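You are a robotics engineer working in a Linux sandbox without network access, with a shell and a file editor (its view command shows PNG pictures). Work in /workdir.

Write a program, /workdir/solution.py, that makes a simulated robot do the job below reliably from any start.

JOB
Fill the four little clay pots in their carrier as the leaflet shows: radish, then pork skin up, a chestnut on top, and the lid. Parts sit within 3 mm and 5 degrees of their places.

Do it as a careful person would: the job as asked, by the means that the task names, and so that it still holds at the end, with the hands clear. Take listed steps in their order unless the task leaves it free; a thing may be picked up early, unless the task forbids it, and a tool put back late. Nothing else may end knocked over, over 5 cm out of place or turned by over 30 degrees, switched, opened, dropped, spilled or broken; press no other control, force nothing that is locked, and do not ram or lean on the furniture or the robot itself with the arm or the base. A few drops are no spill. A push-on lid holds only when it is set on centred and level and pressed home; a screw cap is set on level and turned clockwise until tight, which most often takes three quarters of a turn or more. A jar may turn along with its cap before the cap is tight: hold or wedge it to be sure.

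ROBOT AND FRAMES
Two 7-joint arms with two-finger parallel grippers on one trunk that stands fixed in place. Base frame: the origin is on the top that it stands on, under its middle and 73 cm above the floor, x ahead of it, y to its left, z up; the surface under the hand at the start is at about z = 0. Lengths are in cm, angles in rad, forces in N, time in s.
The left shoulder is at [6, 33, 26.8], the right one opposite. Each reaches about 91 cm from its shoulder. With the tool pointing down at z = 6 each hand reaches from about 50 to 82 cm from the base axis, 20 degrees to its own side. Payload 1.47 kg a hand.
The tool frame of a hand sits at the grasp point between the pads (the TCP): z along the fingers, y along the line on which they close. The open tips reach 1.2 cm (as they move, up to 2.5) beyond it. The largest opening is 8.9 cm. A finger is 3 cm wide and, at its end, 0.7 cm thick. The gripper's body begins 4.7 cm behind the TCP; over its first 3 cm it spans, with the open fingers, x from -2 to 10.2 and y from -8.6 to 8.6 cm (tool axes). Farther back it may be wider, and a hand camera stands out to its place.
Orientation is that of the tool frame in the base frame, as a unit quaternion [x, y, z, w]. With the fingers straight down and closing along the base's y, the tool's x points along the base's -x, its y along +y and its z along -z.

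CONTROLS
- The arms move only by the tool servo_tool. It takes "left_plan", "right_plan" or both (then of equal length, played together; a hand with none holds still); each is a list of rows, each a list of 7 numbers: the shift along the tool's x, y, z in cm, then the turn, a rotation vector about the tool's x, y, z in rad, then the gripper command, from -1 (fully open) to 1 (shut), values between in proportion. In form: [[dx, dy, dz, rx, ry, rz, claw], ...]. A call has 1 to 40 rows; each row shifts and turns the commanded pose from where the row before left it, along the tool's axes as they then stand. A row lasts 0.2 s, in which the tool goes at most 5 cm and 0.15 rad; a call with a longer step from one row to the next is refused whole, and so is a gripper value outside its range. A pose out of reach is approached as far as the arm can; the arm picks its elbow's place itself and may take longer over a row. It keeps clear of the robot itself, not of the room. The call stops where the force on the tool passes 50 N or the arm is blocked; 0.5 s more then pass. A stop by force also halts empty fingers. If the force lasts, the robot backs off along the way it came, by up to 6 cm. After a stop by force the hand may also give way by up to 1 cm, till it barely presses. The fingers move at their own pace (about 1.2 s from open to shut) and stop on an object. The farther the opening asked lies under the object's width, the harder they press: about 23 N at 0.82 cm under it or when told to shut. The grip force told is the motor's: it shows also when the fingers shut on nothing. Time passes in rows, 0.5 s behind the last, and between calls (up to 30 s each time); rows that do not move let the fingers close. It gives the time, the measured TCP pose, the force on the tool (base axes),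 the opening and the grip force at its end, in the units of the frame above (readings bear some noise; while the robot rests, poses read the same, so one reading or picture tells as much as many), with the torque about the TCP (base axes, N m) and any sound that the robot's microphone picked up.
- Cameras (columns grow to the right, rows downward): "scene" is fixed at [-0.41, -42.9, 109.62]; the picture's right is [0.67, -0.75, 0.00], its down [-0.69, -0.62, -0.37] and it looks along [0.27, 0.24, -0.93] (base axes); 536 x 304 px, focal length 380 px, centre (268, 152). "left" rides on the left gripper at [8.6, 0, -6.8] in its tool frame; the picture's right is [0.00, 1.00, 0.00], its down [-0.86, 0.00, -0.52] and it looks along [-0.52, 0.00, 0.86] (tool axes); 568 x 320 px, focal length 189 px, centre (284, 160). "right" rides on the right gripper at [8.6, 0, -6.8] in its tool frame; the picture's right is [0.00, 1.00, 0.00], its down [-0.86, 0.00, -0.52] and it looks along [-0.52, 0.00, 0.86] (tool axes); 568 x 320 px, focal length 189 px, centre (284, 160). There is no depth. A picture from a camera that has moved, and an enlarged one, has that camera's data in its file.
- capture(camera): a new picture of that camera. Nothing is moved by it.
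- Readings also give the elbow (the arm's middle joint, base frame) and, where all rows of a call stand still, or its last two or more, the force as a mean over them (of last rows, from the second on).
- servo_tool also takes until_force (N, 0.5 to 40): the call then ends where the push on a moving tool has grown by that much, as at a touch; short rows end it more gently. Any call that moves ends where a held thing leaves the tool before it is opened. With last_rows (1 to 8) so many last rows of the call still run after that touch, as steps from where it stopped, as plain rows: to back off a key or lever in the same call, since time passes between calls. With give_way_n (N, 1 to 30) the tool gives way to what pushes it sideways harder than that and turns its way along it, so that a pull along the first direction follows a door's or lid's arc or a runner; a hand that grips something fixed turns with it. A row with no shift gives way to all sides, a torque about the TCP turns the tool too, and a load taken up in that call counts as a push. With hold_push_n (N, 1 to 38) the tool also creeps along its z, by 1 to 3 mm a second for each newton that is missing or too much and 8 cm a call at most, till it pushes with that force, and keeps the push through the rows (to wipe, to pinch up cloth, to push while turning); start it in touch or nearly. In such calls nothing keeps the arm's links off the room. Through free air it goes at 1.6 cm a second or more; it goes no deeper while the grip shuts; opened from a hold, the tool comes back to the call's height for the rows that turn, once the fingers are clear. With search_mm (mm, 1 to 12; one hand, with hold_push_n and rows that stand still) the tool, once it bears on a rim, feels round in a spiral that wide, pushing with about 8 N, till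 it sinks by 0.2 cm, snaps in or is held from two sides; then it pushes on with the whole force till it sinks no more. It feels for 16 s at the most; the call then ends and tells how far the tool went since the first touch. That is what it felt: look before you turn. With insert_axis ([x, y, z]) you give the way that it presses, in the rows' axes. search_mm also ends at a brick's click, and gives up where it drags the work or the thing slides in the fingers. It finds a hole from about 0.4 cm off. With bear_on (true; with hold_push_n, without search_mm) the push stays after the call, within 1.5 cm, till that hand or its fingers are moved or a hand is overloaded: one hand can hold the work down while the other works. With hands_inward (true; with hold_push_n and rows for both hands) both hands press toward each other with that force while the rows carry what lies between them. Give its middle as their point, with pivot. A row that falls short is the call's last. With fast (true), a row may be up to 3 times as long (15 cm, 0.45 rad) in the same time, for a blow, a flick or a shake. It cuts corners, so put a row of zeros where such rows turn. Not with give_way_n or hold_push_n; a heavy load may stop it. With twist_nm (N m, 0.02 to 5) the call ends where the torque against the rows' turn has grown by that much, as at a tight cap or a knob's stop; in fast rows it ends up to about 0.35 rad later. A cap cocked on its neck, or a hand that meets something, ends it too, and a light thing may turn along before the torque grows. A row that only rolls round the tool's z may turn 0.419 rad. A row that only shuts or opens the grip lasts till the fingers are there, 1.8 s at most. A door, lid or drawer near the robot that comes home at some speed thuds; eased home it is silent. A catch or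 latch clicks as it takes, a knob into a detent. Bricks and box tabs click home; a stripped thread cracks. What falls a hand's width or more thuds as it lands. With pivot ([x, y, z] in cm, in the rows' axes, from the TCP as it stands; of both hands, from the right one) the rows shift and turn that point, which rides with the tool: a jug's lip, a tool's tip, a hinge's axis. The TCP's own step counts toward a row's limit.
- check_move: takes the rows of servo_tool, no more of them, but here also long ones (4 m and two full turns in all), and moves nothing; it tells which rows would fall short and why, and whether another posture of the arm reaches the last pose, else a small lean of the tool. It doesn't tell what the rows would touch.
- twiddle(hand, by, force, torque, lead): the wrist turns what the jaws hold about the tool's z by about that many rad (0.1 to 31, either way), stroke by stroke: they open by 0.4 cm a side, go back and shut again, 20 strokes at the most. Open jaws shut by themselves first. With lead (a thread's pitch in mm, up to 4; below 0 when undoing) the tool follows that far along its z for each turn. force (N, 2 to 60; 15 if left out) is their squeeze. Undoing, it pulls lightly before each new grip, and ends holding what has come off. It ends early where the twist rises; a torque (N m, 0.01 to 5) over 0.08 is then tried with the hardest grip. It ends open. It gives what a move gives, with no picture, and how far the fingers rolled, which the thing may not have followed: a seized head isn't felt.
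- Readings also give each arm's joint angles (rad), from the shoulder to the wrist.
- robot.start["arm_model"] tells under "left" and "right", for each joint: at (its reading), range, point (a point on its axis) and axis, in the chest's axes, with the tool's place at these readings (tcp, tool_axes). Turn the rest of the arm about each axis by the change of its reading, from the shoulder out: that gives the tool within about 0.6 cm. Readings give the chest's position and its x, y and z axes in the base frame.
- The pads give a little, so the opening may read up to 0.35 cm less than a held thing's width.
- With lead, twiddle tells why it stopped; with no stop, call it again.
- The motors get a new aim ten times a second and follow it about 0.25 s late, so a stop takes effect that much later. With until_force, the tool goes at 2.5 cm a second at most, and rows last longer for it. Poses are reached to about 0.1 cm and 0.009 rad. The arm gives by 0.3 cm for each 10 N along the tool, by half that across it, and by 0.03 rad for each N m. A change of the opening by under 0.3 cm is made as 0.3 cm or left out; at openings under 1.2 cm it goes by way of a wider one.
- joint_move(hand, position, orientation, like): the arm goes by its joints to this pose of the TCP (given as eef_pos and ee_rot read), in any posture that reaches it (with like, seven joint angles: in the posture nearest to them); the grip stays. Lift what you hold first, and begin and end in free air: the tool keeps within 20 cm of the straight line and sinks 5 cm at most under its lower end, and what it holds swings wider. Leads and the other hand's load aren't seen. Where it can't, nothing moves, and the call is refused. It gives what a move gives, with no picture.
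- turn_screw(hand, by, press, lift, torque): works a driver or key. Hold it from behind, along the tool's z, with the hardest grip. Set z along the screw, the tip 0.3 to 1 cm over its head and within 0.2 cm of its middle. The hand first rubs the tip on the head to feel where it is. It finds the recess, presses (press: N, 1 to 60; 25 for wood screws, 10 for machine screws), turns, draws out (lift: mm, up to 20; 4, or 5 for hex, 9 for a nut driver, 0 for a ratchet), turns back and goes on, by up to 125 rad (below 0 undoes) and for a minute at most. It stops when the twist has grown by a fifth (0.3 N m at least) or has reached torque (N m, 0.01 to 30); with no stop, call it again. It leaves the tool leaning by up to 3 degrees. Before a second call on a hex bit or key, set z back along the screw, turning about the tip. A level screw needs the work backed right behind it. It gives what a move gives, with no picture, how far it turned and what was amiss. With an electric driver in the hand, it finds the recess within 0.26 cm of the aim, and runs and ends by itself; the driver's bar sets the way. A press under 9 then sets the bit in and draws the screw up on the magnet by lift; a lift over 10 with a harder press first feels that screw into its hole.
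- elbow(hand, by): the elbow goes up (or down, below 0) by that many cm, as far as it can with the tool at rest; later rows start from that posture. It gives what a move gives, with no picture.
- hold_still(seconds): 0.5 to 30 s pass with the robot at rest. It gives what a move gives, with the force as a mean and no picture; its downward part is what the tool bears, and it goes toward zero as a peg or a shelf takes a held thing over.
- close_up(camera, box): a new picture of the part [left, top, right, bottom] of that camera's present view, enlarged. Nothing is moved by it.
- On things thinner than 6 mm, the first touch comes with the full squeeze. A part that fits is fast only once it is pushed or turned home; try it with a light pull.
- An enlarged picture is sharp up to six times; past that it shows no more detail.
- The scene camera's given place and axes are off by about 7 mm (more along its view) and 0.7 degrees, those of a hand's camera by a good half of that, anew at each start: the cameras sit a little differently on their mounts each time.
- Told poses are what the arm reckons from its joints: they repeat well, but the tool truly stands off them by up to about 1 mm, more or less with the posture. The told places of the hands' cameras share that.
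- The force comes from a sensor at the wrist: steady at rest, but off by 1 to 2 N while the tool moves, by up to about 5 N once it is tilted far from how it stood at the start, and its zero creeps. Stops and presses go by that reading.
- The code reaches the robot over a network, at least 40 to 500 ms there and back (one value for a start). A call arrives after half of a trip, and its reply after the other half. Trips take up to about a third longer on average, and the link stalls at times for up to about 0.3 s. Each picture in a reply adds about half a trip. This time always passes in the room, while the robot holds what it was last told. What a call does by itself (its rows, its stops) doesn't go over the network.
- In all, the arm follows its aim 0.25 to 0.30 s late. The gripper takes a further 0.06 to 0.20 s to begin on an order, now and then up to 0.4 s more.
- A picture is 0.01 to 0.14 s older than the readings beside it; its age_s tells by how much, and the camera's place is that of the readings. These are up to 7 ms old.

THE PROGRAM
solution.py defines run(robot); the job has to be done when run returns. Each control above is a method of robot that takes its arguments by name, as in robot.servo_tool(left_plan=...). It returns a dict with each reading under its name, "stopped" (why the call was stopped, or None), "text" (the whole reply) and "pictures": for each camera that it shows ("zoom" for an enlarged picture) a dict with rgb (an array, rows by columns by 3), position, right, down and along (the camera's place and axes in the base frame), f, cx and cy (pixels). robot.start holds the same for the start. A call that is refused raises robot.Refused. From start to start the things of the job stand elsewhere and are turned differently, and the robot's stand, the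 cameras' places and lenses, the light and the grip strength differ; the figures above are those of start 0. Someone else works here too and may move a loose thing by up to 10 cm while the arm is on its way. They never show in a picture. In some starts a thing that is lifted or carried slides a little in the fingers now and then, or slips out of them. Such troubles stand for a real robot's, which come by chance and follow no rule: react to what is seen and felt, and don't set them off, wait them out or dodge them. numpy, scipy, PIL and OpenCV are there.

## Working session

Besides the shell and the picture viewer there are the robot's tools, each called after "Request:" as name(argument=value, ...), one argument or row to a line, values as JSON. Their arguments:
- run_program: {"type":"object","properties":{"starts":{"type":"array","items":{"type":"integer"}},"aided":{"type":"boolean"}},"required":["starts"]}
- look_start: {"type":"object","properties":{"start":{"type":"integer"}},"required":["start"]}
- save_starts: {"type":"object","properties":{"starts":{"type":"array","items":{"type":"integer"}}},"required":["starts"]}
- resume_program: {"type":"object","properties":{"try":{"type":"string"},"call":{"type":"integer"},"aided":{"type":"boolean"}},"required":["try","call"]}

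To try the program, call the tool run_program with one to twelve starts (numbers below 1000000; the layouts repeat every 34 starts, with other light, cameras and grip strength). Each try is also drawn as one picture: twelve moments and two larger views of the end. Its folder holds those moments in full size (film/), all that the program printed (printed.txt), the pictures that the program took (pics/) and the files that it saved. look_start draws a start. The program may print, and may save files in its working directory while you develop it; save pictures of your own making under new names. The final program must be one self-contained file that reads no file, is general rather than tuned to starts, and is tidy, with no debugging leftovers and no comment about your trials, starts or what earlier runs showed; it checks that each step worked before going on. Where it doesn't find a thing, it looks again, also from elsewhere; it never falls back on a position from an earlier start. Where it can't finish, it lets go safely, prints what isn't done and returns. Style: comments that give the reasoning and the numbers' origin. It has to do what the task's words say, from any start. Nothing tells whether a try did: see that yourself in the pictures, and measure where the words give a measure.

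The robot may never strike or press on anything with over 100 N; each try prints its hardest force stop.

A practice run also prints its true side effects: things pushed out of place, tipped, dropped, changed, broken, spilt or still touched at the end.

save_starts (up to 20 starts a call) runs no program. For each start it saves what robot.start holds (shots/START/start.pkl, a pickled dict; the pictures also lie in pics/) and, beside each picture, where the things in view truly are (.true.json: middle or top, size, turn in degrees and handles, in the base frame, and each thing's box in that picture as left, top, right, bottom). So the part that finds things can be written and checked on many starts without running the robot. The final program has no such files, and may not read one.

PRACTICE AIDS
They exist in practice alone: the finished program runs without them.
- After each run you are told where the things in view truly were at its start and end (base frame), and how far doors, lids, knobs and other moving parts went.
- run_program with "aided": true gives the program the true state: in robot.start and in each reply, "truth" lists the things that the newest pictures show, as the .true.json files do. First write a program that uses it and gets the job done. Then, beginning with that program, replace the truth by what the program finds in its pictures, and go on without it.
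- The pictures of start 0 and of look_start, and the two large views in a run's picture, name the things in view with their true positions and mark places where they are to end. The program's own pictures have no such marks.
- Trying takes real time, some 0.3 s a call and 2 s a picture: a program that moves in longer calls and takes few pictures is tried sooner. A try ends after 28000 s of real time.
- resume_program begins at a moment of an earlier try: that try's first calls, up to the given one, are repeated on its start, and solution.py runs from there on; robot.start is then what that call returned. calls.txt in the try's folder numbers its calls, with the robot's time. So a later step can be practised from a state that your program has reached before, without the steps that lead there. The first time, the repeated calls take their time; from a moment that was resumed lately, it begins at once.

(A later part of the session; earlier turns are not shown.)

```bash
cd /workdir/dev; wc -l src/*.py; cat src/a_shapes.py src/c_motion.py
```

```text
  217 src/a_shapes.py
  399 src/b_vision.py
  412 src/c_motion.py
  703 src/d_job.py
 1731 total
"""Fill four clay pots in their carrier as the leaflet shows.

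The order is the leaflet's: the pots into the recesses with their ears in line,
then radish, pork (skin up, square to the carrier), chestnuts and lids.

Only the hand cameras are used.  A wide picture says roughly where things are;
the known shape of a thing is then fitted to its outline in enlarged pictures:
before it is picked up, while it is held, and after it has been set down.
Lengths are in cm, angles in rad, poses are 4 x 4 matrices in the base frame.
"""
import itertools
from collections import Counter
from contextlib import suppress
from dataclasses import dataclass
from functools import lru_cache

import cv2
import numpy as np
from scipy.ndimage import gaussian_filter1d
from scipy.optimize import least_squares
from scipy.spatial import ConvexHull
from scipy.spatial.transform import Rotation

PI = np.pi


class Setback(Exception):
    """A step did not work out; the scene is looked at afresh and the step tried again."""


class OutOfReach(Setback):
    """This arm has no way to do the step; the other one may."""


# ---------------------------------------------------------------- geometry

def turn(vector):
    return Rotation.from_rotvec(vector).as_matrix()


def turn_vector(R):
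    return Rotation.from_matrix(R).as_rotvec()


def about_z(angle):
    c, s = np.cos(angle), np.sin(angle)
    return np.array([[c, -s, 0], [s, c, 0], [0, 0, 1]])


def pose(place=(0, 0, 0), R=np.eye(3)):
    T = np.eye(4)
    T[:3, :3], T[:3, 3] = R, place
    return T


def apply(T, points):
    return np.asarray(points) @ T[:3, :3].T + T[:3, 3]


def inverse(T):
    return pose(-T[:3, :3].T @ T[:3, 3], T[:3, :3].T)


def raised(T, height):
    return pose((0, 0, height)) @ T


def wrap(angle, period=2 * PI):
    return (angle + period / 2) % period - period / 2


def yaw_of(T):
    """The turn about the vertical that is left when the tilt is taken out."""
    return np.arctan2(T[1, 0] - T[0, 1], T[0, 0] + T[1, 1])


def tilt_of(T):
    return np.arccos(np.clip(T[2, 2], -1, 1))


def norm(vectors):
    return np.linalg.norm(vectors, axis=-1)


def apart(A, B):
    """Level distance between two poses."""
    return norm(A[:2, 3] - B[:2, 3])


def cheapest_first(entries):
    return [item for _, item in sorted(entries, key=lambda entry: entry[0])]


def grid(*axes):
    return np.stack(np.meshgrid(*axes, indexing="ij"), -1).reshape(-1, len(axes)).astype(float)


def ring(radius, z, count=48):
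    a = np.arange(count) * 2 * PI / count
    return np.stack([radius * np.cos(a), radius * np.sin(a), np.full(count, float(z))], 1)


def lathe(*profile):
    return np.vstack([ring(radius, z) for radius, z in profile])


def square(half, corner, z):
    """A level square with rounded corners."""
    arc = ring(corner, z, 24)[:7] + [half - corner, half - corner, 0]
    return np.vstack([arc @ about_z(k * PI / 2).T for k in range(4)])


# ---------------------------------------------------------------- the things

@dataclass(eq=False)
class Kind:
    """A shape, with its origin under its middle, and the way to hold it.

    Sizes were measured in enlarged pictures and by the width of the jaws.
    """
    name: str
    colour: str
    solids: list            # convex bodies, the main one first
    marks: list = ()        # edges that show inside the outline
    period: float = 0       # it looks the same after this turn; 0 for a round thing
    seat: float = 0         # height of its foot when in place
    sure: float = 0.7       # its outline scores 0.07 or more above this; look-alikes stay below
    grips: tuple = ()       # yaws of the hand against the thing; none for a round thing
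    touch: float = 0        # height above its foot at which the pads take it
    depth: float = 0        # how far beyond the TCP that point lies on the pads
    width: float = 0        # the jaws' reading when it is held
    opening: float = 0      # the openings asked: to go round it, to hold it, to let it go
    squeeze: float = 0
    release: float = 0

    def __post_init__(self):
        self.points = np.vstack(self.solids)
        self.height = self.points[:, 2].max()
        self.radius = norm(self.solids[0][:, :2]).max()
        self.middle = np.array([0, 0, self.solids[0][:, 2].max() / 2])


# The recesses lie 10.4 apart, 3.7 in radius and 1 deep, in a board 21.2 square and 2 thick.
RECESSES = grid((5.2, -5.2), (5.2, -5.2), (0,))
CARRIER = Kind("carrier", "bamboo", [square(10.6, 1.2, 2.0)],
               [ring(3.7, 2.0) + place for place in RECESSES], period=PI / 2)

# The ears span 9.4, more than the jaws open: the pads stay 45 degrees or more away from them.
EAR = np.vstack([grid((3.7, 4.5), (-0.9, 0.9), (4.85, 5.05)), grid((3.7, 4.7), (-0.7, 0.7), (4.85, 5.05)),
                 grid((3.7, 4.5), (-0.7, 0.7), (4.7, 5.2))])
POT = Kind("pot", "clay",
           [lathe((3.0, 0), (3.37, 0.8), (3.8, 2.2), (3.98, 6.09), (3.89, 6.2)), EAR, EAR * (-1, 1, 1)],
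           [ring(3.52, 6.15)], period=PI, seat=1.0,
           grips=np.radians([0, 180, 20, 200, -20, 160, 40, 220, -40, 140]),
           touch=5.6, depth=0, width=7.87, opening=8.9, squeeze=0, release=8.9)

# Food is held 0.2 under its width, which the motor tells as 4 to 7 N.
RADISH = Kind("radish", "white", [lathe((1.95, 0), (2.1, 0.15), (2.1, 1.35), (1.95, 1.5))],
              seat=1.6, sure=0.67, touch=1.15, depth=2.0, width=4.19, opening=5.4, squeeze=4.0, release=4.6)

PORK = Kind("pork", "skin",
            [np.vstack([square(1.43, 0.39, 0), square(1.7, 0.58, 0.6),
                        square(1.67, 0.62, 2.37), square(1.44, 0.54, 2.66)])],
            period=PI / 2, seat=3.1, sure=0.68, grips=np.radians([0, 90, 180, 270]),
            touch=1.5, depth=1.9, width=3.3, opening=4.4, squeeze=3.12, release=3.8)

# The hull of a chestnut lying on its flat side with its tip along x, in tenths of a mm.
# Its width has a minimum at each grip listed, so the jaws do not turn it as they close.
CHESTNUT = Kind("chestnut", "gold", [np.array([
    [23, 57, 0], [-68, 50, 3], [30, -59, 6], [-47, -80, 8], [-18, 139, 22], [14, 131, 22],
    [-70, 124, 28], [91, -57, 30], [-122, -60, 30], [-153, 8, 34], [-125, 89, 35], [103, 62, 42],
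    [133, -15, 54], [-82, -117, 56], [-12, -133, 58], [127, -41, 61], [135, 26, 64],
    [22, 139, 65], [-159, 30, 74], [-130, -97, 87], [117, 54, 92], [-48, -141, 94],
    [-152, -40, 101], [-91, -126, 104], [110, -72, 108], [44, 128, 110], [92, -88, 119],
    [23, -131, 120], [119, -35, 123], [-114, 101, 125], [-135, 54, 134], [-4, 135, 135],
    [-43, -132, 146], [-98, 104, 147], [-38, 121, 161], [93, -3, 167], [-81, -98, 168],
    [-118, 0, 173], [66, -50, 173], [59, 43, 178], [-51, -90, 180], [-97, 14, 192],
    [-58, 65, 194], [-34, -20, 204]]) / 100],
    period=2 * PI, seat=5.7, sure=0.72, grips=np.radians([-43, 137, 20, 200, -82, 98]),
    touch=0.9, depth=1.9, width=2.7, opening=3.6, squeeze=2.7, release=3.3)

# The lid's plug, 0.6 tall, has about 1 mm of play in the pot's bore.  It is held by its knob.
LID = Kind("lid", "clay",
           [lathe((3.4, 0), (4.0, 0.62), (4.02, 0.9), (3.0, 1.45), (1.0, 2.0)),
            lathe((0.6, 2.5), (0.95, 2.9), (0.95, 3.45), (0.7, 3.7))],
           seat=6.6, sure=0.63, touch=3.2, depth=1.6, width=1.88, opening=3.6, squeeze=0, release=3.2)

STEPS = [POT, RADISH, PORK, CHESTNUT, LID]
FOOD = [RADISH, PORK, CHESTNUT]
TRAY, RIM = 0.48, 1.0       # the heights of the food trays' floors and rims


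@dataclass(eq=False)
class Thing:
    kind: Kind
    T: np.ndarray
    score: float = 0        # how well it matched the pictures, 0 to 1
    extent: int = 0         # how many points of its outline were in sight

    @property
    def middle(self):
        return apply(self.T, self.kind.middle)


def hand_bodies(width):
    """The hand as convex bodies in the tool frame: pads, their backs, links, housing, camera."""
    tip = np.interp(width, (0, 3, 4.2, 5.8, 8, 8.9), (2.45, 2.5, 2.39, 2.2, 1.58, 1.25))
    y = width / 2
    finger = [grid((-1.55, 1.55), (y, y + 0.7), (tip - 4.1, tip)),
              grid((-0.9, 0.9), (y, y + 1.35), (tip - 4.1, tip - 0.85)),
              np.vstack([grid((-1.55, 1.55), (y, y + 1.6), (tip - 4.0,)),
                         grid((-1.55, 1.55), (2.5, min(y + 5, 8.6)), (tip - 7.4, -8))])]
    return finger + [body * (1, -1, 1) for body in finger] + [
        grid((-2.2, 3.9), (-5.3, 5.3), (-15, -4.7)),
        grid((3.9, 11.3), (-2.2, 2.2), (-11, -6.3)),
        grid((-5.9, -2.2), (-3, 3), (-13, -8)),
        grid((-5, 5), (-5, 5), (-32, -15))]


# ---------------------------------------------------------------- moving

DOWN = np.diag([-1.0, 1.0, -1.0])
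GAP = 1.6           # to keep above things: on the move, the hand sags by up to half of this
WALL = 14.0         # the window sill begins this far behind the leaflet's foot


def pointing(heading, pitch=0.0):
    """Tool axes: fingers down, the camera looking along `heading`, the fingers leaning that way."""
    return about_z(heading) @ DOWN @ turn((0, -pitch, 0))


def heading_of(T):
    return yaw_of(T[:3, :3] @ DOWN)


def skin(body, spacing):
    """Points spread over the faces of a convex body."""
    found = []
    for corners in body[ConvexHull(body).simplices]:
        n = int(norm(corners - np.roll(corners, 1, 0)).max() / spacing) + 1
        shares = grid(range(n + 1), range(n + 1)) / n
        shares = shares[shares.sum(1) < 1.001]
        found.append(corners[0] + shares @ (corners[1:] - corners[0]))
    points = np.vstack(found)
    return points[np.unique(np.round(points / spacing * 1.5), axis=0, return_index=True)[1]]


@lru_cache(maxsize=None)
def hand_skin(width):
    bodies = hand_bodies(width)
    return np.vstack(bodies + [skin(b, 0.8 if b[:, 2].max() > 0 else 2.0) for b in bodies])


@lru_cache(maxsize=None)
def kind_skin(kind):
    return np.vstack([kind.points] + [skin(solid, 1.0) for solid in kind.solids])


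class Terrain:
    """A height map of all that the hand must stay above."""
    CELL, CORNER, SHAPE = 0.2, np.array([-30.0, -110.0]), (600, 1100)
    TALL = 200

    def __init__(self, things, leaflet, bases):
        self.heights, self.grown = np.zeros(self.SHAPE, np.float32), {}
        self.mouths = [t.T[:2, 3] for t in things if t.kind is POT]
        x = self.CORNER[0] + self.CELL * np.arange(self.SHAPE[0])[:, None]
        y = self.CORNER[1] + self.CELL * np.arange(self.SHAPE[1])[None]
        solids = [apply(t.T, solid) for t in things for solid in t.kind.solids]
        for solid in sorted(solids, key=lambda s: s[:, 2].max()):
            cells = np.round((solid[:, :2] - self.CORNER) / self.CELL).astype(np.int32)
            cv2.fillConvexPoly(self.heights, cv2.convexHull(cells[:, ::-1].copy()),
                               float(solid[:, 2].max()))
        behind, beside = x - leaflet[0], abs(y - leaflet[1]) - LEAFLET_HALF
        slope = np.clip((behind + 0.4) / LEAFLET_RUN, 0, LEAFLET_TOP + 1) * (beside < 0.6)
        self.heights = np.maximum(self.heights, slope + self.TALL * (behind > WALL)).astype("f4")
        for base in bases:      # the arms' feet are 6.3 in radius
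            self.heights[np.hypot(x - base[0], y - base[1]) < 6.8] = self.TALL

    def under(self, points, margin):
        """The greatest height within `margin` of each point."""
        if margin not in self.grown:
            size = 2 * round(margin / self.CELL) + 1
            disc = cv2.getStructuringElement(cv2.MORPH_ELLIPSE, (size, size))
            self.grown[margin] = cv2.dilate(self.heights, disc)
        cells = np.round((points[..., :2] - self.CORNER) / self.CELL).astype(int)
        cells = np.clip(cells, 0, np.array(self.SHAPE) - 1)
        return self.grown[margin][cells[..., 0], cells[..., 1]]

    def overlap(self, poses, cloud, margin, floor=0.0):
        """How far each pose has to rise for the cloud to be clear (below 0: its room to sink)."""
        points = cloud @ np.swapaxes(poses[..., :3, :3], -1, -2) + poses[..., None, :3, 3]
        return (np.maximum(self.under(points, margin), floor) - points[..., 2]).max(-1)


class Arm:
    """One arm: where it can go, and smooth moves that end where they should."""

    def __init__(self, robot, side):
        self.robot, self.side = robot, side
        model = robot.start["arm_model"][side]
        self.shoulder = np.array(model["point"][0]) + robot.start["chest position"]
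        self.sense = -np.sign(model["axis"][0][2])      # of the last joint against the heading
        self.opening = 8.9
        self.load = None            # what it holds, in the tool frame
        self.lost = None            # what has just slipped out, where it was at that moment
        self.mount = np.zeros(6)    # its camera's error in place and turn
        self.wood = None            # the top's colour as its camera shows it
        self.saw_carrier = None     # where it found the carrier while it measured `mount`
        self.read(robot.start)
        picture = robot.start["pictures"][side]
        self.eye = inverse(self.T) @ View(picture, self.mount, 0).told
        self.lens = picture["f"], np.array([picture["cx"], picture["cy"]])

    def read(self, reply, aim=None):
        def reading(name):
            return reply[f"{self.side}_{name}"]

        self.T = pose(reading("eef_pos"), Rotation.from_quat(reading("ee_rot")).as_matrix())
        self.width, self.grip = reading("width"), reading("finger_force")
        self.joints, self.elbow = np.array(reading("joint angles")), np.array(reading("elbow"))
        # Rows go on from the pose last commanded, which the arm holds to about 0.5 mm.
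        self.aim = self.T
        if aim is not None:
            off, twist = aim[:3, 3] - self.T[:3, 3], turn_vector(self.T[:3, :3].T @ aim[:3, :3])
            self.aim = pose(self.T[:3, 3] + off * 0.06 / max(norm(off), 0.06),
                            self.T[:3, :3] @ turn(twist * 0.005 / max(norm(twist), 0.005)))

    # The wrist lies 24.7 behind the TCP, and the forearm ends 7.6 beside it.  Upper arm and
    # forearm span 64.9 when straight and 13.1 when folded; a little less with the elbow swung out.
    # The last joint cannot turn the heading through the arm's own bearing.

    def wrist(self, T):
        return T[..., :3, 3] - 24.7 * T[..., :3, 2] - self.shoulder

    def bearing(self, points):
        return np.arctan2(points[..., 1] - self.shoulder[1], points[..., 0] - self.shoulder[0])

    def twist(self, T):
        x, y, _ = self.wrist(T)
        return (heading_of(T) - np.arctan2(y, x)) % (2 * PI)

    def span(self, T):
        wrist = self.wrist(T)
        along = np.sum(wrist * T[..., :3, 2], -1)
        return np.hypot(np.sqrt(np.maximum(norm(wrist) ** 2 - along ** 2, 0)) - 7.6, along)

    def cramp(self, T):
        """By how much a pose is too near for the arm to take it with its elbow up."""
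        return np.maximum(np.maximum(15 - self.span(T), 19 - norm(self.wrist(T)[..., :2])), 0)

    def strain(self, T):
        """A cost for poses near the limits, where a small error may make them impossible."""
        return 0.9 * self.cramp(T) + 6 * max(abs(self.twist(T) - PI) - (PI - 0.6), 0)

    def in_range(self, poses):
        return np.all((self.cramp(poses) < 5) & (self.span(poses) < 63.3))

    def reaches(self, T):
        return self.in_range(T) and abs(self.twist(T) - PI) < PI - 0.3

    def present_twist(self):
        roll = PI + self.sense * self.joints[6]
        return roll + wrap(self.twist(self.aim) - roll)

    def cloud(self):
        points = hand_skin(round(self.width, 1))
        if self.load:
            points = np.vstack([points, apply(self.load.T, kind_skin(self.load.kind))])
        return points

    def curve(self, start, twist, goal, via):
        """Poses from start to goal, bent toward `via`, the wrist turning within its range."""
        ends = np.array([start, goal])
        wrists = self.wrist(ends)
        bearings = self.bearing(ends[:, :3, 3])
        offsets = (twist, self.twist(goal)) + wrap(np.arctan2(wrists[:, 1], wrists[:, 0]) - bearings)
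        a, b = ends[:, :3, 3]
        via = np.r_[via, (a[2] + b[2]) / 2]
        count = int(max((norm(via - a) + norm(b - via)) / 0.8, np.ptp(offsets) / 0.08)) + 4
        t = np.linspace(0, 1, count)[:, None]
        places = (1 - t) ** 2 * a + 2 * t * (1 - t) * via + t ** 2 * b
        headings = self.bearing(places) + offsets[0] + (offsets[1] - offsets[0]) * t[:, 0]
        lean, last = (about_z(-heading_of(T)) @ T[:3, :3] for T in ends)
        poses = np.tile(np.eye(4), (count, 1, 1))
        poses[:, :3, :3] = turn(headings[:, None] * (0, 0, 1)) @ lean \
            @ turn(t * turn_vector(lean.T @ last))
        poses[:, :3, 3] = places
        return poses

    def crossing(self, start, twist, goal, terrain):
        """The best path from above the start to above the goal, or None.

        A load travels just above what lies in its way, and round tall things where it can,
        so that it has not far to fall.  The empty hand keeps well clear of everything."""
        cloud, middle = self.cloud(), (start[:2, 3] + goal[:2, 3]) / 2
        spread = np.linspace(-36, 36, 9) if apart(start, goal) > 3 else [0]
        vias = sorted(middle + grid(spread, spread), key=lambda via: norm(via - middle))
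        for margin, gap in ((0.8, GAP) if self.load else (1.4, GAP + 0.6), (0.2, GAP)):
            best, least = None, np.inf
            for via in vias:
                path = self.curve(start, twist, goal, via)
                along = np.r_[0, np.cumsum(norm(np.diff(path[:, :2, 3], axis=0)))]
                if along[-1] > least or not self.in_range(path):
                    continue
                z = path[:, 2, 3].copy()
                need = z + terrain.overlap(path, cloud, margin, RIM) + gap
                if self.load:
                    z[1:-1] = z.min()
                    need = np.maximum(need, z)
                # No dips between obstacles.  The arm cuts corners by up to a row's length,
                # so each climb ends 3 cm early, and none is steeper than 45 degrees.
                need = np.minimum(np.maximum.accumulate(need),
                                  np.maximum.accumulate(need[::-1])[::-1])
                need = (need - np.maximum(abs(along - along[:, None]) - 3, 0)).max(1)
                path[:, 2, 3] = np.maximum(z, need)
                toll = 1 + 3 * self.cramp(path) + (path[:, 2, 3] - z) * (0.4 if self.load else 0.05)
                if self.load:
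                    toll += self.hazard(path, terrain)
                cost = np.sum(toll[1:] * np.diff(along))
                if cost < least and path[:, 2, 3].max() < 50 and self.in_range(path):
                    best, least = path, cost
            if best is not None:
                return best
        return None

    def route(self, stops, terrain):
        """Legs (up, across, ..., down) that pass over these poses and end at the last, or None."""
        start, twist, legs = self.aim, self.present_twist(), [[self.aim]]
        for goal in stops:
            path = self.crossing(start, twist, goal, terrain)
            if path is None:
                return None
            legs += [np.array([legs[-1][-1], path[0]]), path]
            start, twist = goal, self.twist(goal)
        return legs[1:] + [np.array([legs[-1][-1], stops[-1]])]

    def stops(self, goal, detour):
        """Between the mast and the arms' feet there is no room to turn.  Detour 1 leaves and
        enters there straight from ahead; detour 2 also passes well in front of the shoulder."""
        def in_the_open(T, twist):
            out = pose(np.maximum(T[:3, 3], (27, -np.inf, 0)), T[:3, :3])
            twist += wrap(self.twist(out) - twist)
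            out[:3, :3] = about_z(np.clip(twist, 0.5, 2 * PI - 0.5) - twist) @ out[:3, :3]
            return [out] * bool(T[0, 3] < 25)

        if detour == 0:
            return [goal]
        height = max(self.aim[2, 3], goal[2, 3])
        hub = pose((self.shoulder[0] + 32, self.shoulder[1], height),
                   pointing((self.present_twist() + self.twist(goal)) / 2))
        return in_the_open(self.aim, self.present_twist()) + [hub] * (detour == 2) \
            + in_the_open(goal, self.twist(goal)) + [goal]

    def hazard(self, path, terrain):
        """A load is kept from over other pots, and from other people's things at both sides."""
        places = (path @ self.load.T)[:, :2, 3]
        ends = places[[0, -1]]
        toll = np.maximum(abs(places[:, 1] - ends[:, 1].mean()) - np.ptp(ends[:, 1]) / 2 - 6, 0)
        for mouth in terrain.mouths:
            if norm(ends - mouth).min() > 3:
                toll += 4 * (norm(places - mouth) < 5.5)
        return toll

    def rows(self, poses):
        claw = float(np.clip(1 - self.opening / 4.45, -1, 1))
        steps = [inverse(a) @ b for a, b in zip([self.aim] + list(poses), poses)]
        return [[*map(float, s[:3, 3]), *map(float, turn_vector(s[:3, :3])), claw] for s in steps]

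    def allows(self, legs, then):
        """Whether the arm itself says that it can follow these legs, and then go on to some poses."""
        # A call takes 40 rows: up to 4 crossings of 8, 5 steps up or down, and 3 more poses.
        poses = [leg[i] for leg in legs for i in np.unique(np.linspace(0, len(leg) - 1, 9).astype(int))[1:]]
        try:
            reply = self.robot.check_move(**{f"{self.side}_plan": self.rows(poses + then)})
        except self.robot.Refused:
            return False
        return "every row is in reach" in reply["text"]

    def play(self, poses, **stops):
        """One call.  Gives the reason if it was stopped; a load that has gone is a setback."""
        reply = self.robot.servo_tool(**{f"{self.side}_plan": self.rows(poses)}, **stops)
        self.read(reply, None if reply["stopped"] else poses[-1])
        if self.load and not self.holds(self.load.kind):
            print("slip at", np.round(apply(self.T, self.load.middle), 1), self.width, self.grip, reply["stopped"])  # DBG
            self.lost, self.load = self.carried(), None
            raise Setback(f"the {self.lost.kind.name} slipped out of the fingers")
        return reply["stopped"]

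    def holds(self, kind):
        # The motor also tells a force when the fingers are shut on nothing.
        return self.grip > 1.5 and self.width > 0.6 * kind.width

    def carried(self):
        return Thing(self.load.kind, self.T @ self.load.T, self.load.score)

    def follow(self, legs):
        """Goes along the legs, easing in and out of each: 5 cm and 0.15 rad a row at most."""
        speed, call = 3.0 if self.load else 4.7, []
        for leg in legs:
            steps = [inverse(a) @ b for a, b in zip(leg, leg[1:])]
            turns = np.array([turn_vector(step[:3, :3]) for step in steps])
            shifts = np.array([step[:3, 3] for step in steps])
            effort = np.r_[0, np.cumsum(np.maximum(norm(shifts) / speed, norm(turns) / 0.14))]
            if effort[-1] < 0.004:
                continue
            parts = int(effort[-1] / 24) + 1
            count = int(1.5 * effort[-1] / parts) + 2
            for part in range(parts):
                t = np.arange(1, count + 1) / count
                at = np.interp((part + t * t * (3 - 2 * t)) / parts * effort[-1],
                               effort, np.arange(len(leg)))
                k = np.minimum(at.astype(int), len(steps) - 1)
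                piece = [leg[i] @ pose(s * shifts[i], turn(s * turns[i])) for i, s in zip(k, at - k)]
                if len(call) + count >= 40:
                    self.run(call)
                    call = []
                call += piece + piece[-1:]      # one row at rest: the arm follows a row late
        if call:
            self.run(call)

    def run(self, poses):
        stopped = self.play(poses)
        if stopped or norm(self.T[:3, 3] - poses[-1][:3, 3]) > 0.6:
            raise Setback(f"the {self.side} arm did not get there ({stopped})")

    def straight(self, goal):
        self.follow([np.array([self.aim, goal])])

    def back_off(self, goal):
        """Goes straight toward the goal, as far as the arm can."""
        try:
            self.straight(goal)
        except Setback as setback:
            print("Held up:", setback)

    def swung(self):
        """Turns of the wrist and poses near the foot swing the elbow aside, and there it stays."""
        forward = about_z(self.bearing(self.wrist(self.T) + self.shoulder))
        return abs((self.elbow - self.shoulder) @ forward[:, 1]) > 11 and self.span(self.T) > 15

    def attempt(self, ways, terrain):
        """A way is a list of poses.  Goes to the beginning of the first way that the arm
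        can follow to its end, and gives that way, or None."""
        for detour in range(3):
            for way in ways[:6 if detour else 16]:
                stops = self.stops(way[0], detour)
                legs = len(stops) > bool(detour) and self.route(stops, terrain)
                if legs and self.allows(legs, way[1:]):
                    print("detour", detour) if detour else 0  # DBG
                    self.follow(legs)
                    return way
        return None

    def stand_aside(self, bearing, terrain):
        """Goes out to the arm's own side, 45 from the shoulder, where the upper arm stands
        upright, and there brings the joints back to their plain posture."""
        bearing *= np.sign(self.shoulder[1])
        place = self.shoulder * (1, 1, 0) + about_z(bearing) @ (45, 0, 34)
        twists = np.clip(self.present_twist(), 1, 2 * PI - 1), PI
        if not self.attempt([[pose(place, pointing(bearing + t))] for t in twists], terrain):
            return False
        plain = np.array([-self.sense * bearing, 0, 0, 1.8, 0, 1.4,
                          self.sense * (self.twist(self.T) - PI)])
        print("aside", self.side, "%.1f" % bearing, np.round(self.joints, 1))  # DBG
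        for share in (1, 0.5, 1):       # a long way round may have to be made in two goes
            if abs(plain - self.joints)[:3].max() < 0.3:
                break
            like = self.joints + share * (plain - self.joints)
            with suppress(self.robot.Refused):
                self.read(self.robot.joint_move(
                    hand=self.side, position=self.T[:3, 3].tolist(), like=like.tolist(),
                    orientation=Rotation.from_matrix(self.T[:3, :3]).as_quat().tolist()))
        print("   now", np.round(self.joints, 1))  # DBG
        return True

    def travel(self, ways, terrain):
        """`attempt`, with an empty hand also after putting the arm's posture right."""
        if self.load or not ways:
            return self.attempt(ways, terrain)
        if self.swung():
            self.read(self.robot.elbow(hand=self.side, by=40), self.aim)
        if self.swung():
            self.stand_aside(0.9, terrain)
        way = self.attempt(ways, terrain)
        if way is None and abs(self.joints[2]) > 0.8 and self.stand_aside(0.9, terrain):
            way = self.attempt(ways, terrain)
        return way

    def feel(self, goal, step, force):
        """Goes straight to the goal in short rows; true if it touched something on the way."""
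        start = self.aim
        shift, twist = goal[:3, 3] - start[:3, 3], turn_vector(start[:3, :3].T @ goal[:3, :3])
        count = min(int(max(norm(shift) / step, norm(twist) / 0.05)) + 1, 40)
        poses = [pose(start[:3, 3] + t * shift, start[:3, :3] @ turn(t * twist))
                 for t in np.arange(1, count + 1) / count]
        touched = bool(self.play(poses, until_force=force))
        if not touched and norm(self.T[:3, 3] - goal[:3, 3]) > 0.6:
            raise Setback(f"the {self.side} arm fell short")
        return touched

    def jaws(self, opening):
        self.opening = opening
        self.play([self.aim])

    def grasp(self, kind):
        """Shuts the jaws by the least steps that they make, till they hold."""
        for step in range(3):
            self.jaws(max(kind.squeeze - 0.3 * step, 0))
            if self.grip > 2.8:
                break
        return self.holds(kind) and abs(self.width - kind.width) < 0.35

    def snap(self, point=None, radius=None):
        """A picture: the whole view, or enlarged so as to show `radius` round a point."""
        if point is None:
            picture = self.robot.capture(camera=self.side)["pictures"][self.side]
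        else:
            focal, centre = self.lens
            around = apply(inverse(self.T @ self.eye), point) + ring(radius, 0, 4)
            pixels = centre + focal * around[:, :2] / np.maximum(around[:, 2:], 1)
            half = np.clip((np.ptp(pixels, axis=0) / 2 / centre).max(), 1 / 6, 1) * centre
            middle = np.clip((pixels.max(0) + pixels.min(0)) / 2, half, 2 * centre - half)
            box = [int(round(v)) for v in (*(middle - half), *(middle + half))]
            picture = self.robot.close_up(camera=self.side, box=box)["pictures"]["zoom"]
        if self.wood is None:
            self.wood = wood_tones(View(picture, self.mount, 0))
        hand = [apply(self.T, body) for body in hand_bodies(self.width)[:6]]
        return View(picture, self.mount, self.wood, hand)
```

```bash
cd /workdir/dev; cat src/b_vision.py
```

```text
# ---------------------------------------------------------------- pictures

def ramp(values, zero, one):
    return np.clip((values - zero) / (one - zero), 0, 1)


def sample(image, pixels):
    """Interpolated values of an image at an array of (column, row) pairs."""
    flat = pixels.reshape(-1, 2).astype(np.float32)
    padded = np.resize(flat, (len(flat) // 1024 + 1, 1024, 2))   # remap takes small sides only
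    values = cv2.remap(image, padded, None, cv2.INTER_LINEAR, borderMode=cv2.BORDER_REPLICATE)
    tail = image.shape[2:]
    return values.reshape((-1,) + tail)[:len(flat)].reshape(pixels.shape[:-1] + tail)


def tones(rgb):
    """Redness, blueness and lightness as log ratios: a colour cast only shifts them."""
    r, g, b = np.moveaxis(np.log(rgb.astype(np.float32) + 6), -1, 0)
    return np.stack([r + b - 2 * g, b - r, g], -1)


class View:
    """A picture with its camera.  `mount` corrects the camera's told place and axes."""

    def __init__(self, picture, mount, wood, hand=()):
        rgb = np.asarray(picture["rgb"])
        self.size = np.array(rgb.shape[1::-1])
        self.focal = picture["f"]
        self.centre = np.array([picture["cx"], picture["cy"]]) - 0.5
        axes = np.stack([picture["right"], picture["down"], picture["along"]], 1)
        self.told = pose(picture["position"], Rotation.from_matrix(axes).as_matrix())
        self.set_mount(mount)
        self.roots = np.sqrt(rgb.astype(np.float32))     # evens out the grain of light and dark
        self.tones = cv2.GaussianBlur(tones(rgb), (0, 0), 0.8) - np.float32(wood)
        self.colours = self.classify()
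        self.free = np.ones(rgb.shape[:2], np.float32)   # 0 where the hand hides the scene
        for body in hand:
            self.paint(self.free, body, 0.1)

    def classify(self):
        """Likelihood maps.  Against the wood of the top, (red, blue, light) are about:
        clay (0.4, 0, -0.6), skin (0.55, -0.1, -0.7), radish (0, 0.33, 0.45),
        chestnut (-0.1, -0.35, 0), bamboo (-0.11, 0, 0.1), tray (0.05, 0.9, -0.3)."""
        red, blue, light = np.moveaxis(self.tones, -1, 0)
        pale = ramp(blue, 0.1, 0.22) * ramp(blue, 0.7, 0.55) * ramp(red, 0.28, 0.16)
        return {"clay": ramp(red, 0.14, 0.28),
                "skin": ramp(red, 0.08, 0.25) * ramp(blue, 0.7, 0.5),
                "white": pale * ramp(light, -0.6, -0.1),
                "gold": ramp(red, 0.22, 0.08) * ramp(blue, 0.2, -0.15),
                "bamboo": ramp(red, 0.0, -0.12) * ramp(blue, 0.25, 0.1),
                "tray": ramp(blue, 0.5, 0.7)}

    def set_mount(self, mount):
        self.camera = self.told @ pose(mount[:3], turn(mount[3:]))

    def local(self, points):
        return (points - self.camera[:3, 3]) @ self.camera[:3, :3]

    def project(self, points):
        q = self.local(points)
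        return self.centre + self.focal * q[..., :2] / np.maximum(q[..., 2:], 0.05)

    def scale(self, points):
        """Pixels to the cm at these points."""
        return self.focal / np.maximum(self.local(points)[..., 2], 0.05)

    def sees(self, pixels, free=None):
        inside = ((pixels > 2) & (pixels < self.size - 3)).all(-1)
        return inside & (sample(self.free if free is None else free, pixels) > 0.9)

    def paint(self, mask, body, margin=0.0):
        """Clears the mask where a convex body shows."""
        body = body[self.local(body)[:, 2] > 0.5]
        if len(body) >= 3:
            hull = cv2.convexHull(np.clip(self.project(body), -2e4, 2e4).astype(np.int32))
            cv2.fillConvexPoly(mask, hull, 0)
            edge = min(margin * self.scale(body.mean(0)), 20)
            cv2.polylines(mask, [hull], True, 0, int(2 * edge) + 2)

    def free_of(self, others, thing):
        """The mask of where a thing is hidden neither by the hand nor by nearer things."""
        mask, eye = self.free.copy(), self.camera[:3, 3]
        for other in others:
            holds_it = other.kind is POT and norm((other.middle - thing.middle)[:2]) < 2.5
            if other is thing or other.kind is CARRIER:
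                continue
            if holds_it and thing.kind is not LID:
                bore = np.ones_like(mask)
                self.paint(bore, apply(other.T, np.vstack([ring(3.5, 6.2), ring(3.5, 7.5)])))
                mask *= 1 - bore
            elif thing.kind is POT and norm((other.middle - thing.middle)[:2]) < 2.5 \
                    and other.kind is not LID:
                continue
            elif thing.kind is CARRIER or norm(other.middle - eye) < norm(thing.middle - eye):
                for solid in other.kind.solids:
                    self.paint(mask, apply(other.T, solid), 0.1)
        return mask


# ---------------------------------------------------------------- rough matching

COMPASS = ring(1, 0, 12)[:, :2]
# Shadows change the lightness far more than the hue, so lightness counts for little.
TONE_WEIGHTS = np.float32([1.0, 0.8, 0.3])


def match(kind, R, places, view, free=None):
    """For each place: how well the shape, turned by R, fits a patch of its own colour
    with a rim of another (0 to 1), and which share of its outline is in sight."""
    body = kind.solids[0]
    body = body[::4] if len(body) > 60 else body
    pixels = view.project(places[:, None] + body @ R.T)
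    corners = np.take_along_axis(pixels, (pixels @ COMPASS.T).argmax(1)[..., None], 1)
    rim = np.concatenate([corners, (corners + np.roll(corners, 1, 1)) / 2], 1)
    middle = rim.mean(1, keepdims=True)
    out = rim - middle
    gap = np.maximum(1.6, 0.3 * view.scale(places))[:, None, None]
    step = gap * out / (norm(out)[..., None] + 1e-6)
    inner, outer = rim - step, rim + step
    seen = view.sees(inner, free) & view.sees(outer, free)
    colour = view.colours[kind.colour]
    change = norm((sample(view.tones, inner) - sample(view.tones, outer)) * TONE_WEIGHTS)
    own = (sample(colour, inner) + sample(colour, middle + 0.45 * out)) / 2
    value = own * (1 - np.exp(-(change / 0.22) ** 2))
    return (value * seen).sum(1) / np.maximum(seen.sum(1), 1), seen.mean(1)


def match_views(kind, R, places, views, masks=None):
    """`match` over several views, each weighted by how much of the thing it shows."""
    total, weight = np.zeros(len(places)), np.zeros(len(places))
    for view, free in zip(views, masks or [None] * len(views)):
        value, seen = match(kind, R, places, view, free)
        share = seen * (seen > 0.3)
        total, weight = total + value * share, weight + share
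    return total / np.maximum(weight, 0.6), weight


def best_placing(views, probes, candidates):
    """The (x, y, yaw) at which probe points show what they should.
    A probe is (points, function from a view to an image, weight)."""
    c, s = np.cos(candidates[:, 2:]), np.sin(candidates[:, 2:])
    total = np.zeros(len(candidates))
    for points, image_of, weight in probes:
        x, y, z = points.T
        world = np.stack([candidates[:, :1] + c * x - s * y, candidates[:, 1:2] + s * x + c * y,
                          z + 0 * c], -1).astype(np.float32)
        values, count = 0, 0
        for view in views:
            pixels = view.project(world)
            seen = view.sees(pixels)
            values = values + (sample(image_of(view), pixels) * seen).sum(1)
            count = count + seen.sum(1)
        # What is out of sight counts against a candidate.
        enough = np.maximum(count, 0.7 * len(points))
        total += weight * (values + (weight < 0) * (enough - count)) / enough
    return candidates[total.argmax()], total.max()


# ---------------------------------------------------------------- fine fitting

def outline(kind, T, view, free, spacing=0.35):
    """Points of the shape (own frame) on its visible edges, and their outward pixel normals."""
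    bodies = list(kind.solids) + list(kind.marks)
    shown = [view.project(apply(T, body)).astype(np.float32) for body in bodies]
    hulls = [cv2.convexHull(pixels, returnPoints=False)[:, 0] for pixels in shown]
    scale = view.scale(apply(T, kind.middle))
    found = []
    for i, (body, pixels, a) in enumerate(zip(bodies, shown, hulls)):
        b = np.roll(a, -1)
        sides = pixels[b] - pixels[a]
        ends = np.r_[0, np.cumsum(norm(sides))]
        count = int(np.clip(ends[-1] / scale / spacing, 54, 96))
        at = (np.arange(count) + 0.5) * ends[-1] / count
        k = np.clip(np.searchsorted(ends, at) - 1, 0, len(a) - 1)
        share = ((at - ends[k]) / np.maximum(norm(sides[k]), 1e-6))[:, None]
        spots = pixels[a[k]] + share * sides[k]
        normals = sides[k][:, ::-1] * (1, -1) / np.maximum(norm(sides[k]), 1e-6)[:, None]
        normals *= np.sign(np.sum(normals * (spots - spots.mean(0))))
        keep = view.sees(spots, free)
        for j in range(len(kind.solids)):
            if i != j and i < len(kind.solids) and not (kind is LID and i == 1):
                other = shown[j][hulls[j]]
                keep &= [cv2.pointPolygonTest(other, (float(u), float(v)), True) < -0.05 * scale
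                         for u, v in spots]
        points = body[a[k]] + share * (body[b[k]] - body[a[k]])
        found.append((points[keep], normals[keep], np.full(keep.sum(), i)))
    return [np.concatenate(column) for column in zip(*found)]


def find_edges(view, colour, pixels, normals, reach):
    """Along each normal, the offset in pixels of the likeliest edge, and whether there is one."""
    steps = np.arange(-np.ceil(reach) - 4, np.ceil(reach) + 4.1, 1.0 if reach > 8 else 0.5)
    pitch = steps[1] - steps[0]
    lines = pixels[:, None] + steps[:, None] * normals[:, None]
    across = normals[:, None, ::-1] * (1, -1)
    profile = np.mean([sample(view.roots, lines + k * across) for k in (-2, -1, 0, 1, 2)], 0)
    slope = norm(gaussian_filter1d(profile, 1 / pitch, axis=1, order=1, mode="nearest")) / pitch
    # An edge with the thing's colour inside and another outside beats a shadow's edge.
    own = view.colours[colour]
    shift = 3 * normals[:, None]
    value = np.sqrt(slope) * (0.6 + sample(own, lines - shift) * (1 - sample(own, lines + shift)))
    peak = (slope >= np.roll(slope, 1, 1)) & (slope >= np.roll(slope, -1, 1)) & (slope > 0.08)
    value *= peak * (abs(steps) <= reach) * (1 - 0.3 * (steps / reach) ** 2)
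    k = np.clip(value.argmax(1), 1, len(steps) - 2)
    rows = np.arange(len(k))
    a, b, c = slope[rows, k - 1], slope[rows, k], slope[rows, k + 1]
    between = np.clip(0.5 * (a - c) / np.minimum(a - 2 * b + c, -1e-9), -0.5, 0.5)
    return steps[k] + pitch * between, value[rows, k] > 0


def fit(thing, views, masks, freedom, reaches=(0.5, 0.3, 0.2, 0.12, 0.1), axes=np.eye(3)):
    """Moves a shape till its outline lies on the pictures' edges.

    `freedom` holds the expected errors of the first guess: three shifts and three turns
    along `axes`.  The score is the share of the outline that ends within 0.6 mm of an edge.
    """
    kind, centre = thing.kind, thing.middle

    def moved(x):
        R = turn(axes @ x[3:])
        return pose(centre - R @ centre + axes @ x[:3], R) @ thing.T

    x, freedom = np.zeros(6), np.asarray(freedom, float)
    for reach in reaches:
        T = moved(x)
        nudged = [moved(x + 1e-3 * e) for e in np.eye(6)]
        slopes, gaps, tolerances, total = [], [], [], 0
        for view, free in zip(views, masks):
            points, normals, _ = outline(kind, T, view, free)
            if len(points) == 0:
                continue
            scale, pixels = view.scale(apply(T, kind.middle)), view.project(apply(T, points))
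            offsets, ok = find_edges(view, kind.colour, pixels, normals, max(reach * scale, 2))
            slope = [np.sum((view.project(apply(N, points)) - pixels) * normals, 1) for N in nudged]
            slopes.append(np.stack(slope, 1)[ok] / scale / 1e-3)
            gaps.append(offsets[ok] / scale)
            tolerances.append(np.full(ok.sum(), max(0.06, 0.8 / scale)))
            total += len(points)
        if total < 12:
            return Thing(kind, T, 0.0)
        J, gap, step = np.vstack(slopes), np.concatenate(gaps), np.zeros(6)
        for width in (reach, reach / 2, reach / 4, reach / 4):
            # Neighbouring edge points err together, so each counts as good to 0.1 only.
            weight = 1 / (1 + ((gap - J @ step) / width) ** 2) / 0.1 ** 2
            step = np.linalg.solve((J.T * weight) @ J + np.diag(freedom ** -2),
                                   (J.T * weight) @ gap - x / freedom ** 2)
        x = x + step
        miss = (gap - J @ step) / np.concatenate(tolerances)
    extent = max(total, 30)
    return Thing(kind, moved(x), np.exp(-miss ** 2).sum() / extent, extent)


IN_PLACE = (0.1, 0.1, 0.05, 0.004, 0.004, 0.01)
ON_A_SURFACE = (1, 1, 0.15, 0.004, 0.004, 0.3)
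ANY_WAY = (1, 1, 1, 0.1, 0.1, 0.3)


def spun(thing, angle):
    """The same thing turned about its own upright axis."""
    return Thing(thing.kind, thing.T @ pose(R=about_z(angle)))


def refit(guess, views, masks, freedom, shift=0.5, swing=0.2):
    """The best fit from first guesses round a pose: gloss can fool the search by colour."""
    shifts = np.vstack([np.zeros(3), ring(shift, 0, 6)])
    fits = [fit(spun(Thing(guess.kind, pose(s) @ guess.T), a), views, masks, freedom, (0.3, 0.2, 0.12))
            for s in shifts for a in ((0, swing, -swing) if guess.kind.period else (0,))]
    return fit(max(fits, key=lambda t: t.score), views, masks, freedom, (0.12, 0.1))


def locate(guess, views, masks, spread=2.0):
    """The pose of a thing that lies within `spread` of a guess, at any yaw."""
    kind = guess.kind
    steps = np.linspace(-spread, spread, 17)
    places = guess.T[:3, 3] + grid(steps, steps, (0,))
    turns = np.arange(0, kind.period, PI / 12) if kind.period else [0]
    tried = [spun(guess, a).T[:3, :3] for a in (turns if kind is PORK else [0])]
    values = np.array([match_views(kind, R, places, views, masks)[0] for R in tried])
    i, j = np.unravel_index(values.argmax(), values.shape)
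    if values[i, j] < 0.15:
        return Thing(kind, guess.T, 0.0)
    thing = fit(Thing(kind, pose(places[j], tried[i])), views, masks, ON_A_SURFACE)
    if kind is POT:     # clay where the ears are, none just beside them
        ears, beside = (apply(thing.T, grid((-4.45, 4.45), ys, (4.95,))) for ys in ((-0.6, 0, 0.6), (-1.3, 1.3)))

        def clay(points, angle):
            R = thing.T[:3, :3] @ about_z(angle) @ thing.T[:3, :3].T
            points = thing.T[:3, 3] + (points - thing.T[:3, 3]) @ R.T
            return sum(np.mean(sample(view.colours["clay"], view.project(points))
                               * view.sees(view.project(points))) for view in views)

        angle = max(np.arange(0, PI, 0.03), key=lambda a: clay(ears, a) - clay(beside, a))
        thing = fit(spun(thing, angle), views, masks, ON_A_SURFACE, (0.35, 0.25))
    if kind is CHESTNUT:
        thing = max((fit(spun(thing, a), views, masks, ON_A_SURFACE, (0.3, 0.15))
                     for a in turns), key=lambda t: t.score * t.extent)
    return fit(thing, views, masks, ON_A_SURFACE, (0.2, 0.12, 0.1))


def fit_mount(views, carrier):
    """The camera's error on its mount, from pictures of the empty carrier taken all round.
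    Gives the mount, the carrier's pose and the share of hole edges that agree with both."""
    def unpack(x):
        for view in views:
            view.set_mount(x[:6])
        return pose((x[6], x[7], 0), about_z(x[8]))

    x = np.r_[np.zeros(6), carrier.T[:2, 3], yaw_of(carrier.T)]
    # The mount is said to be off by about 4 mm and 0.4 degrees.
    prior = np.array([0.5, 0.5, 0.5, 0.008, 0.008, 0.008])
    starts = []
    for view in views:      # each picture finds the holes by itself, wherever the mount puts them
        view.set_mount(x[:6])
        near = grid(*[np.arange(-2, 2.1, 0.2) + at for at in x[6:8]], x[8] + np.arange(-3, 4) / 50)
        (cx, cy, yaw), _ = best_placing([view], carrier_probes([False] * 4), near)
        rough = Thing(CARRIER, pose((cx, cy, 0), about_z(yaw)))
        starts.append(fit(rough, [view], [view.free], (1, 1, 1, 0.01, 0.01, 0.1)).T)
    for reach in (0.15, 0.1, 0.1):
        marks = []
        for view, T in zip(views, starts):
            points, normals, part = outline(CARRIER, T, view, view.free)
            pixels = view.project(apply(T, points))
            scale = view.scale(T[:3, 3])
            offsets, ok = find_edges(view, "bamboo", pixels, normals, max(reach * scale, 2))
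            ok &= part > 0
            marks.append((points[ok], normals[ok], (pixels + offsets[:, None] * normals)[ok], scale))

        def misses(x):
            T = unpack(x)
            return np.concatenate(
                [np.sum((view.project(apply(T, points)) - found) * normals, 1) / scale
                 for view, (points, normals, found, scale) in zip(views, marks)]
                + [0.03 * x[:6] / prior])

        x = least_squares(misses, x, loss="soft_l1", f_scale=0.03).x
        starts = [unpack(x)] * len(views)
    return x[:6], starts[0], np.mean(abs(misses(x)) < 0.06)


def carrier_probes(filled):
    """Bamboo inside its edge and none outside; a dark rim in each empty recess, else a pot."""
    def colour(name):
        return lambda view: view.colours[name]

    def light(view):
        return np.clip(view.tones[..., 2], -0.7, 0.6) + 0.7

    def border(half):
        side = grid((half,), np.linspace(-8, 8, 5), (2,))
        return np.vstack([side @ about_z(k * PI / 2).T for k in range(4)])

    def rings(radius, z, wanted):
        return [ring(radius, z, 8) + place for place, f in zip(RECESSES, filled) if f == wanted]

    probes = [(border(9.9), colour("bamboo"), 1), (border(11.4), colour("bamboo"), -1)]
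    if any(filled):
        probes.append((np.vstack(rings(3.6, 7.2, True)), colour("clay"), 0.5 * sum(filled)))
    if not all(filled):
        weight = 0.5 * (4 - sum(filled))
        probes += [(np.vstack(rings(4.1, 2, False)), light, weight),
                   (np.vstack(rings(3.3, 2, False)), light, -weight)]
    return probes


# The leaflet stands behind the trays: 41.5 wide, leaning back by 30 degrees, 26.4 high.
LEAFLET_HALF, LEAFLET_TOP, LEAFLET_RUN = 20.75, 26.4, 0.565


def leaflet_body(x, y):
    return np.vstack([grid((x + LEAFLET_RUN * z - 0.3,), (y - LEAFLET_HALF, y + LEAFLET_HALF), (z,))
                      for z in (0, LEAFLET_TOP)])


def leaflet_probes():
    """White margin just inside its foot and lower sides, none just outside them."""
    def frame(inset):
        z = np.array([1.5, 3, 4.5])
        foot = grid((0,), np.linspace(-19, 19, 14), (0,))
        foot += (inset * 0.5, 0, inset * 0.87) if inset > 0 else (inset, 0, 0)
        sides = [np.stack([LEAFLET_RUN * z, 0 * z + s * (LEAFLET_HALF - inset), z], 1)
                 for s in (1, -1)]
        return foot, np.vstack(sides)

    def paper(view):
        return view.colours["white"]

    return [(points, paper, np.sign(inset)) for inset in (0.7, -0.9) for points in frame(inset)]


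def wood_tones(view):
    """The colour of the bare top, which fills most of the space before the robot."""
    pixels = view.project(grid(np.arange(14, 46), np.arange(-50, 50), (0,)))
    values = sample(view.tones, pixels[view.sees(pixels)])
    wood = np.median(values, 0)
    for _ in range(3):
        wood = np.median(values[norm((values - wood) * TONE_WEIGHTS) < 0.25], 0)
    return wood
```

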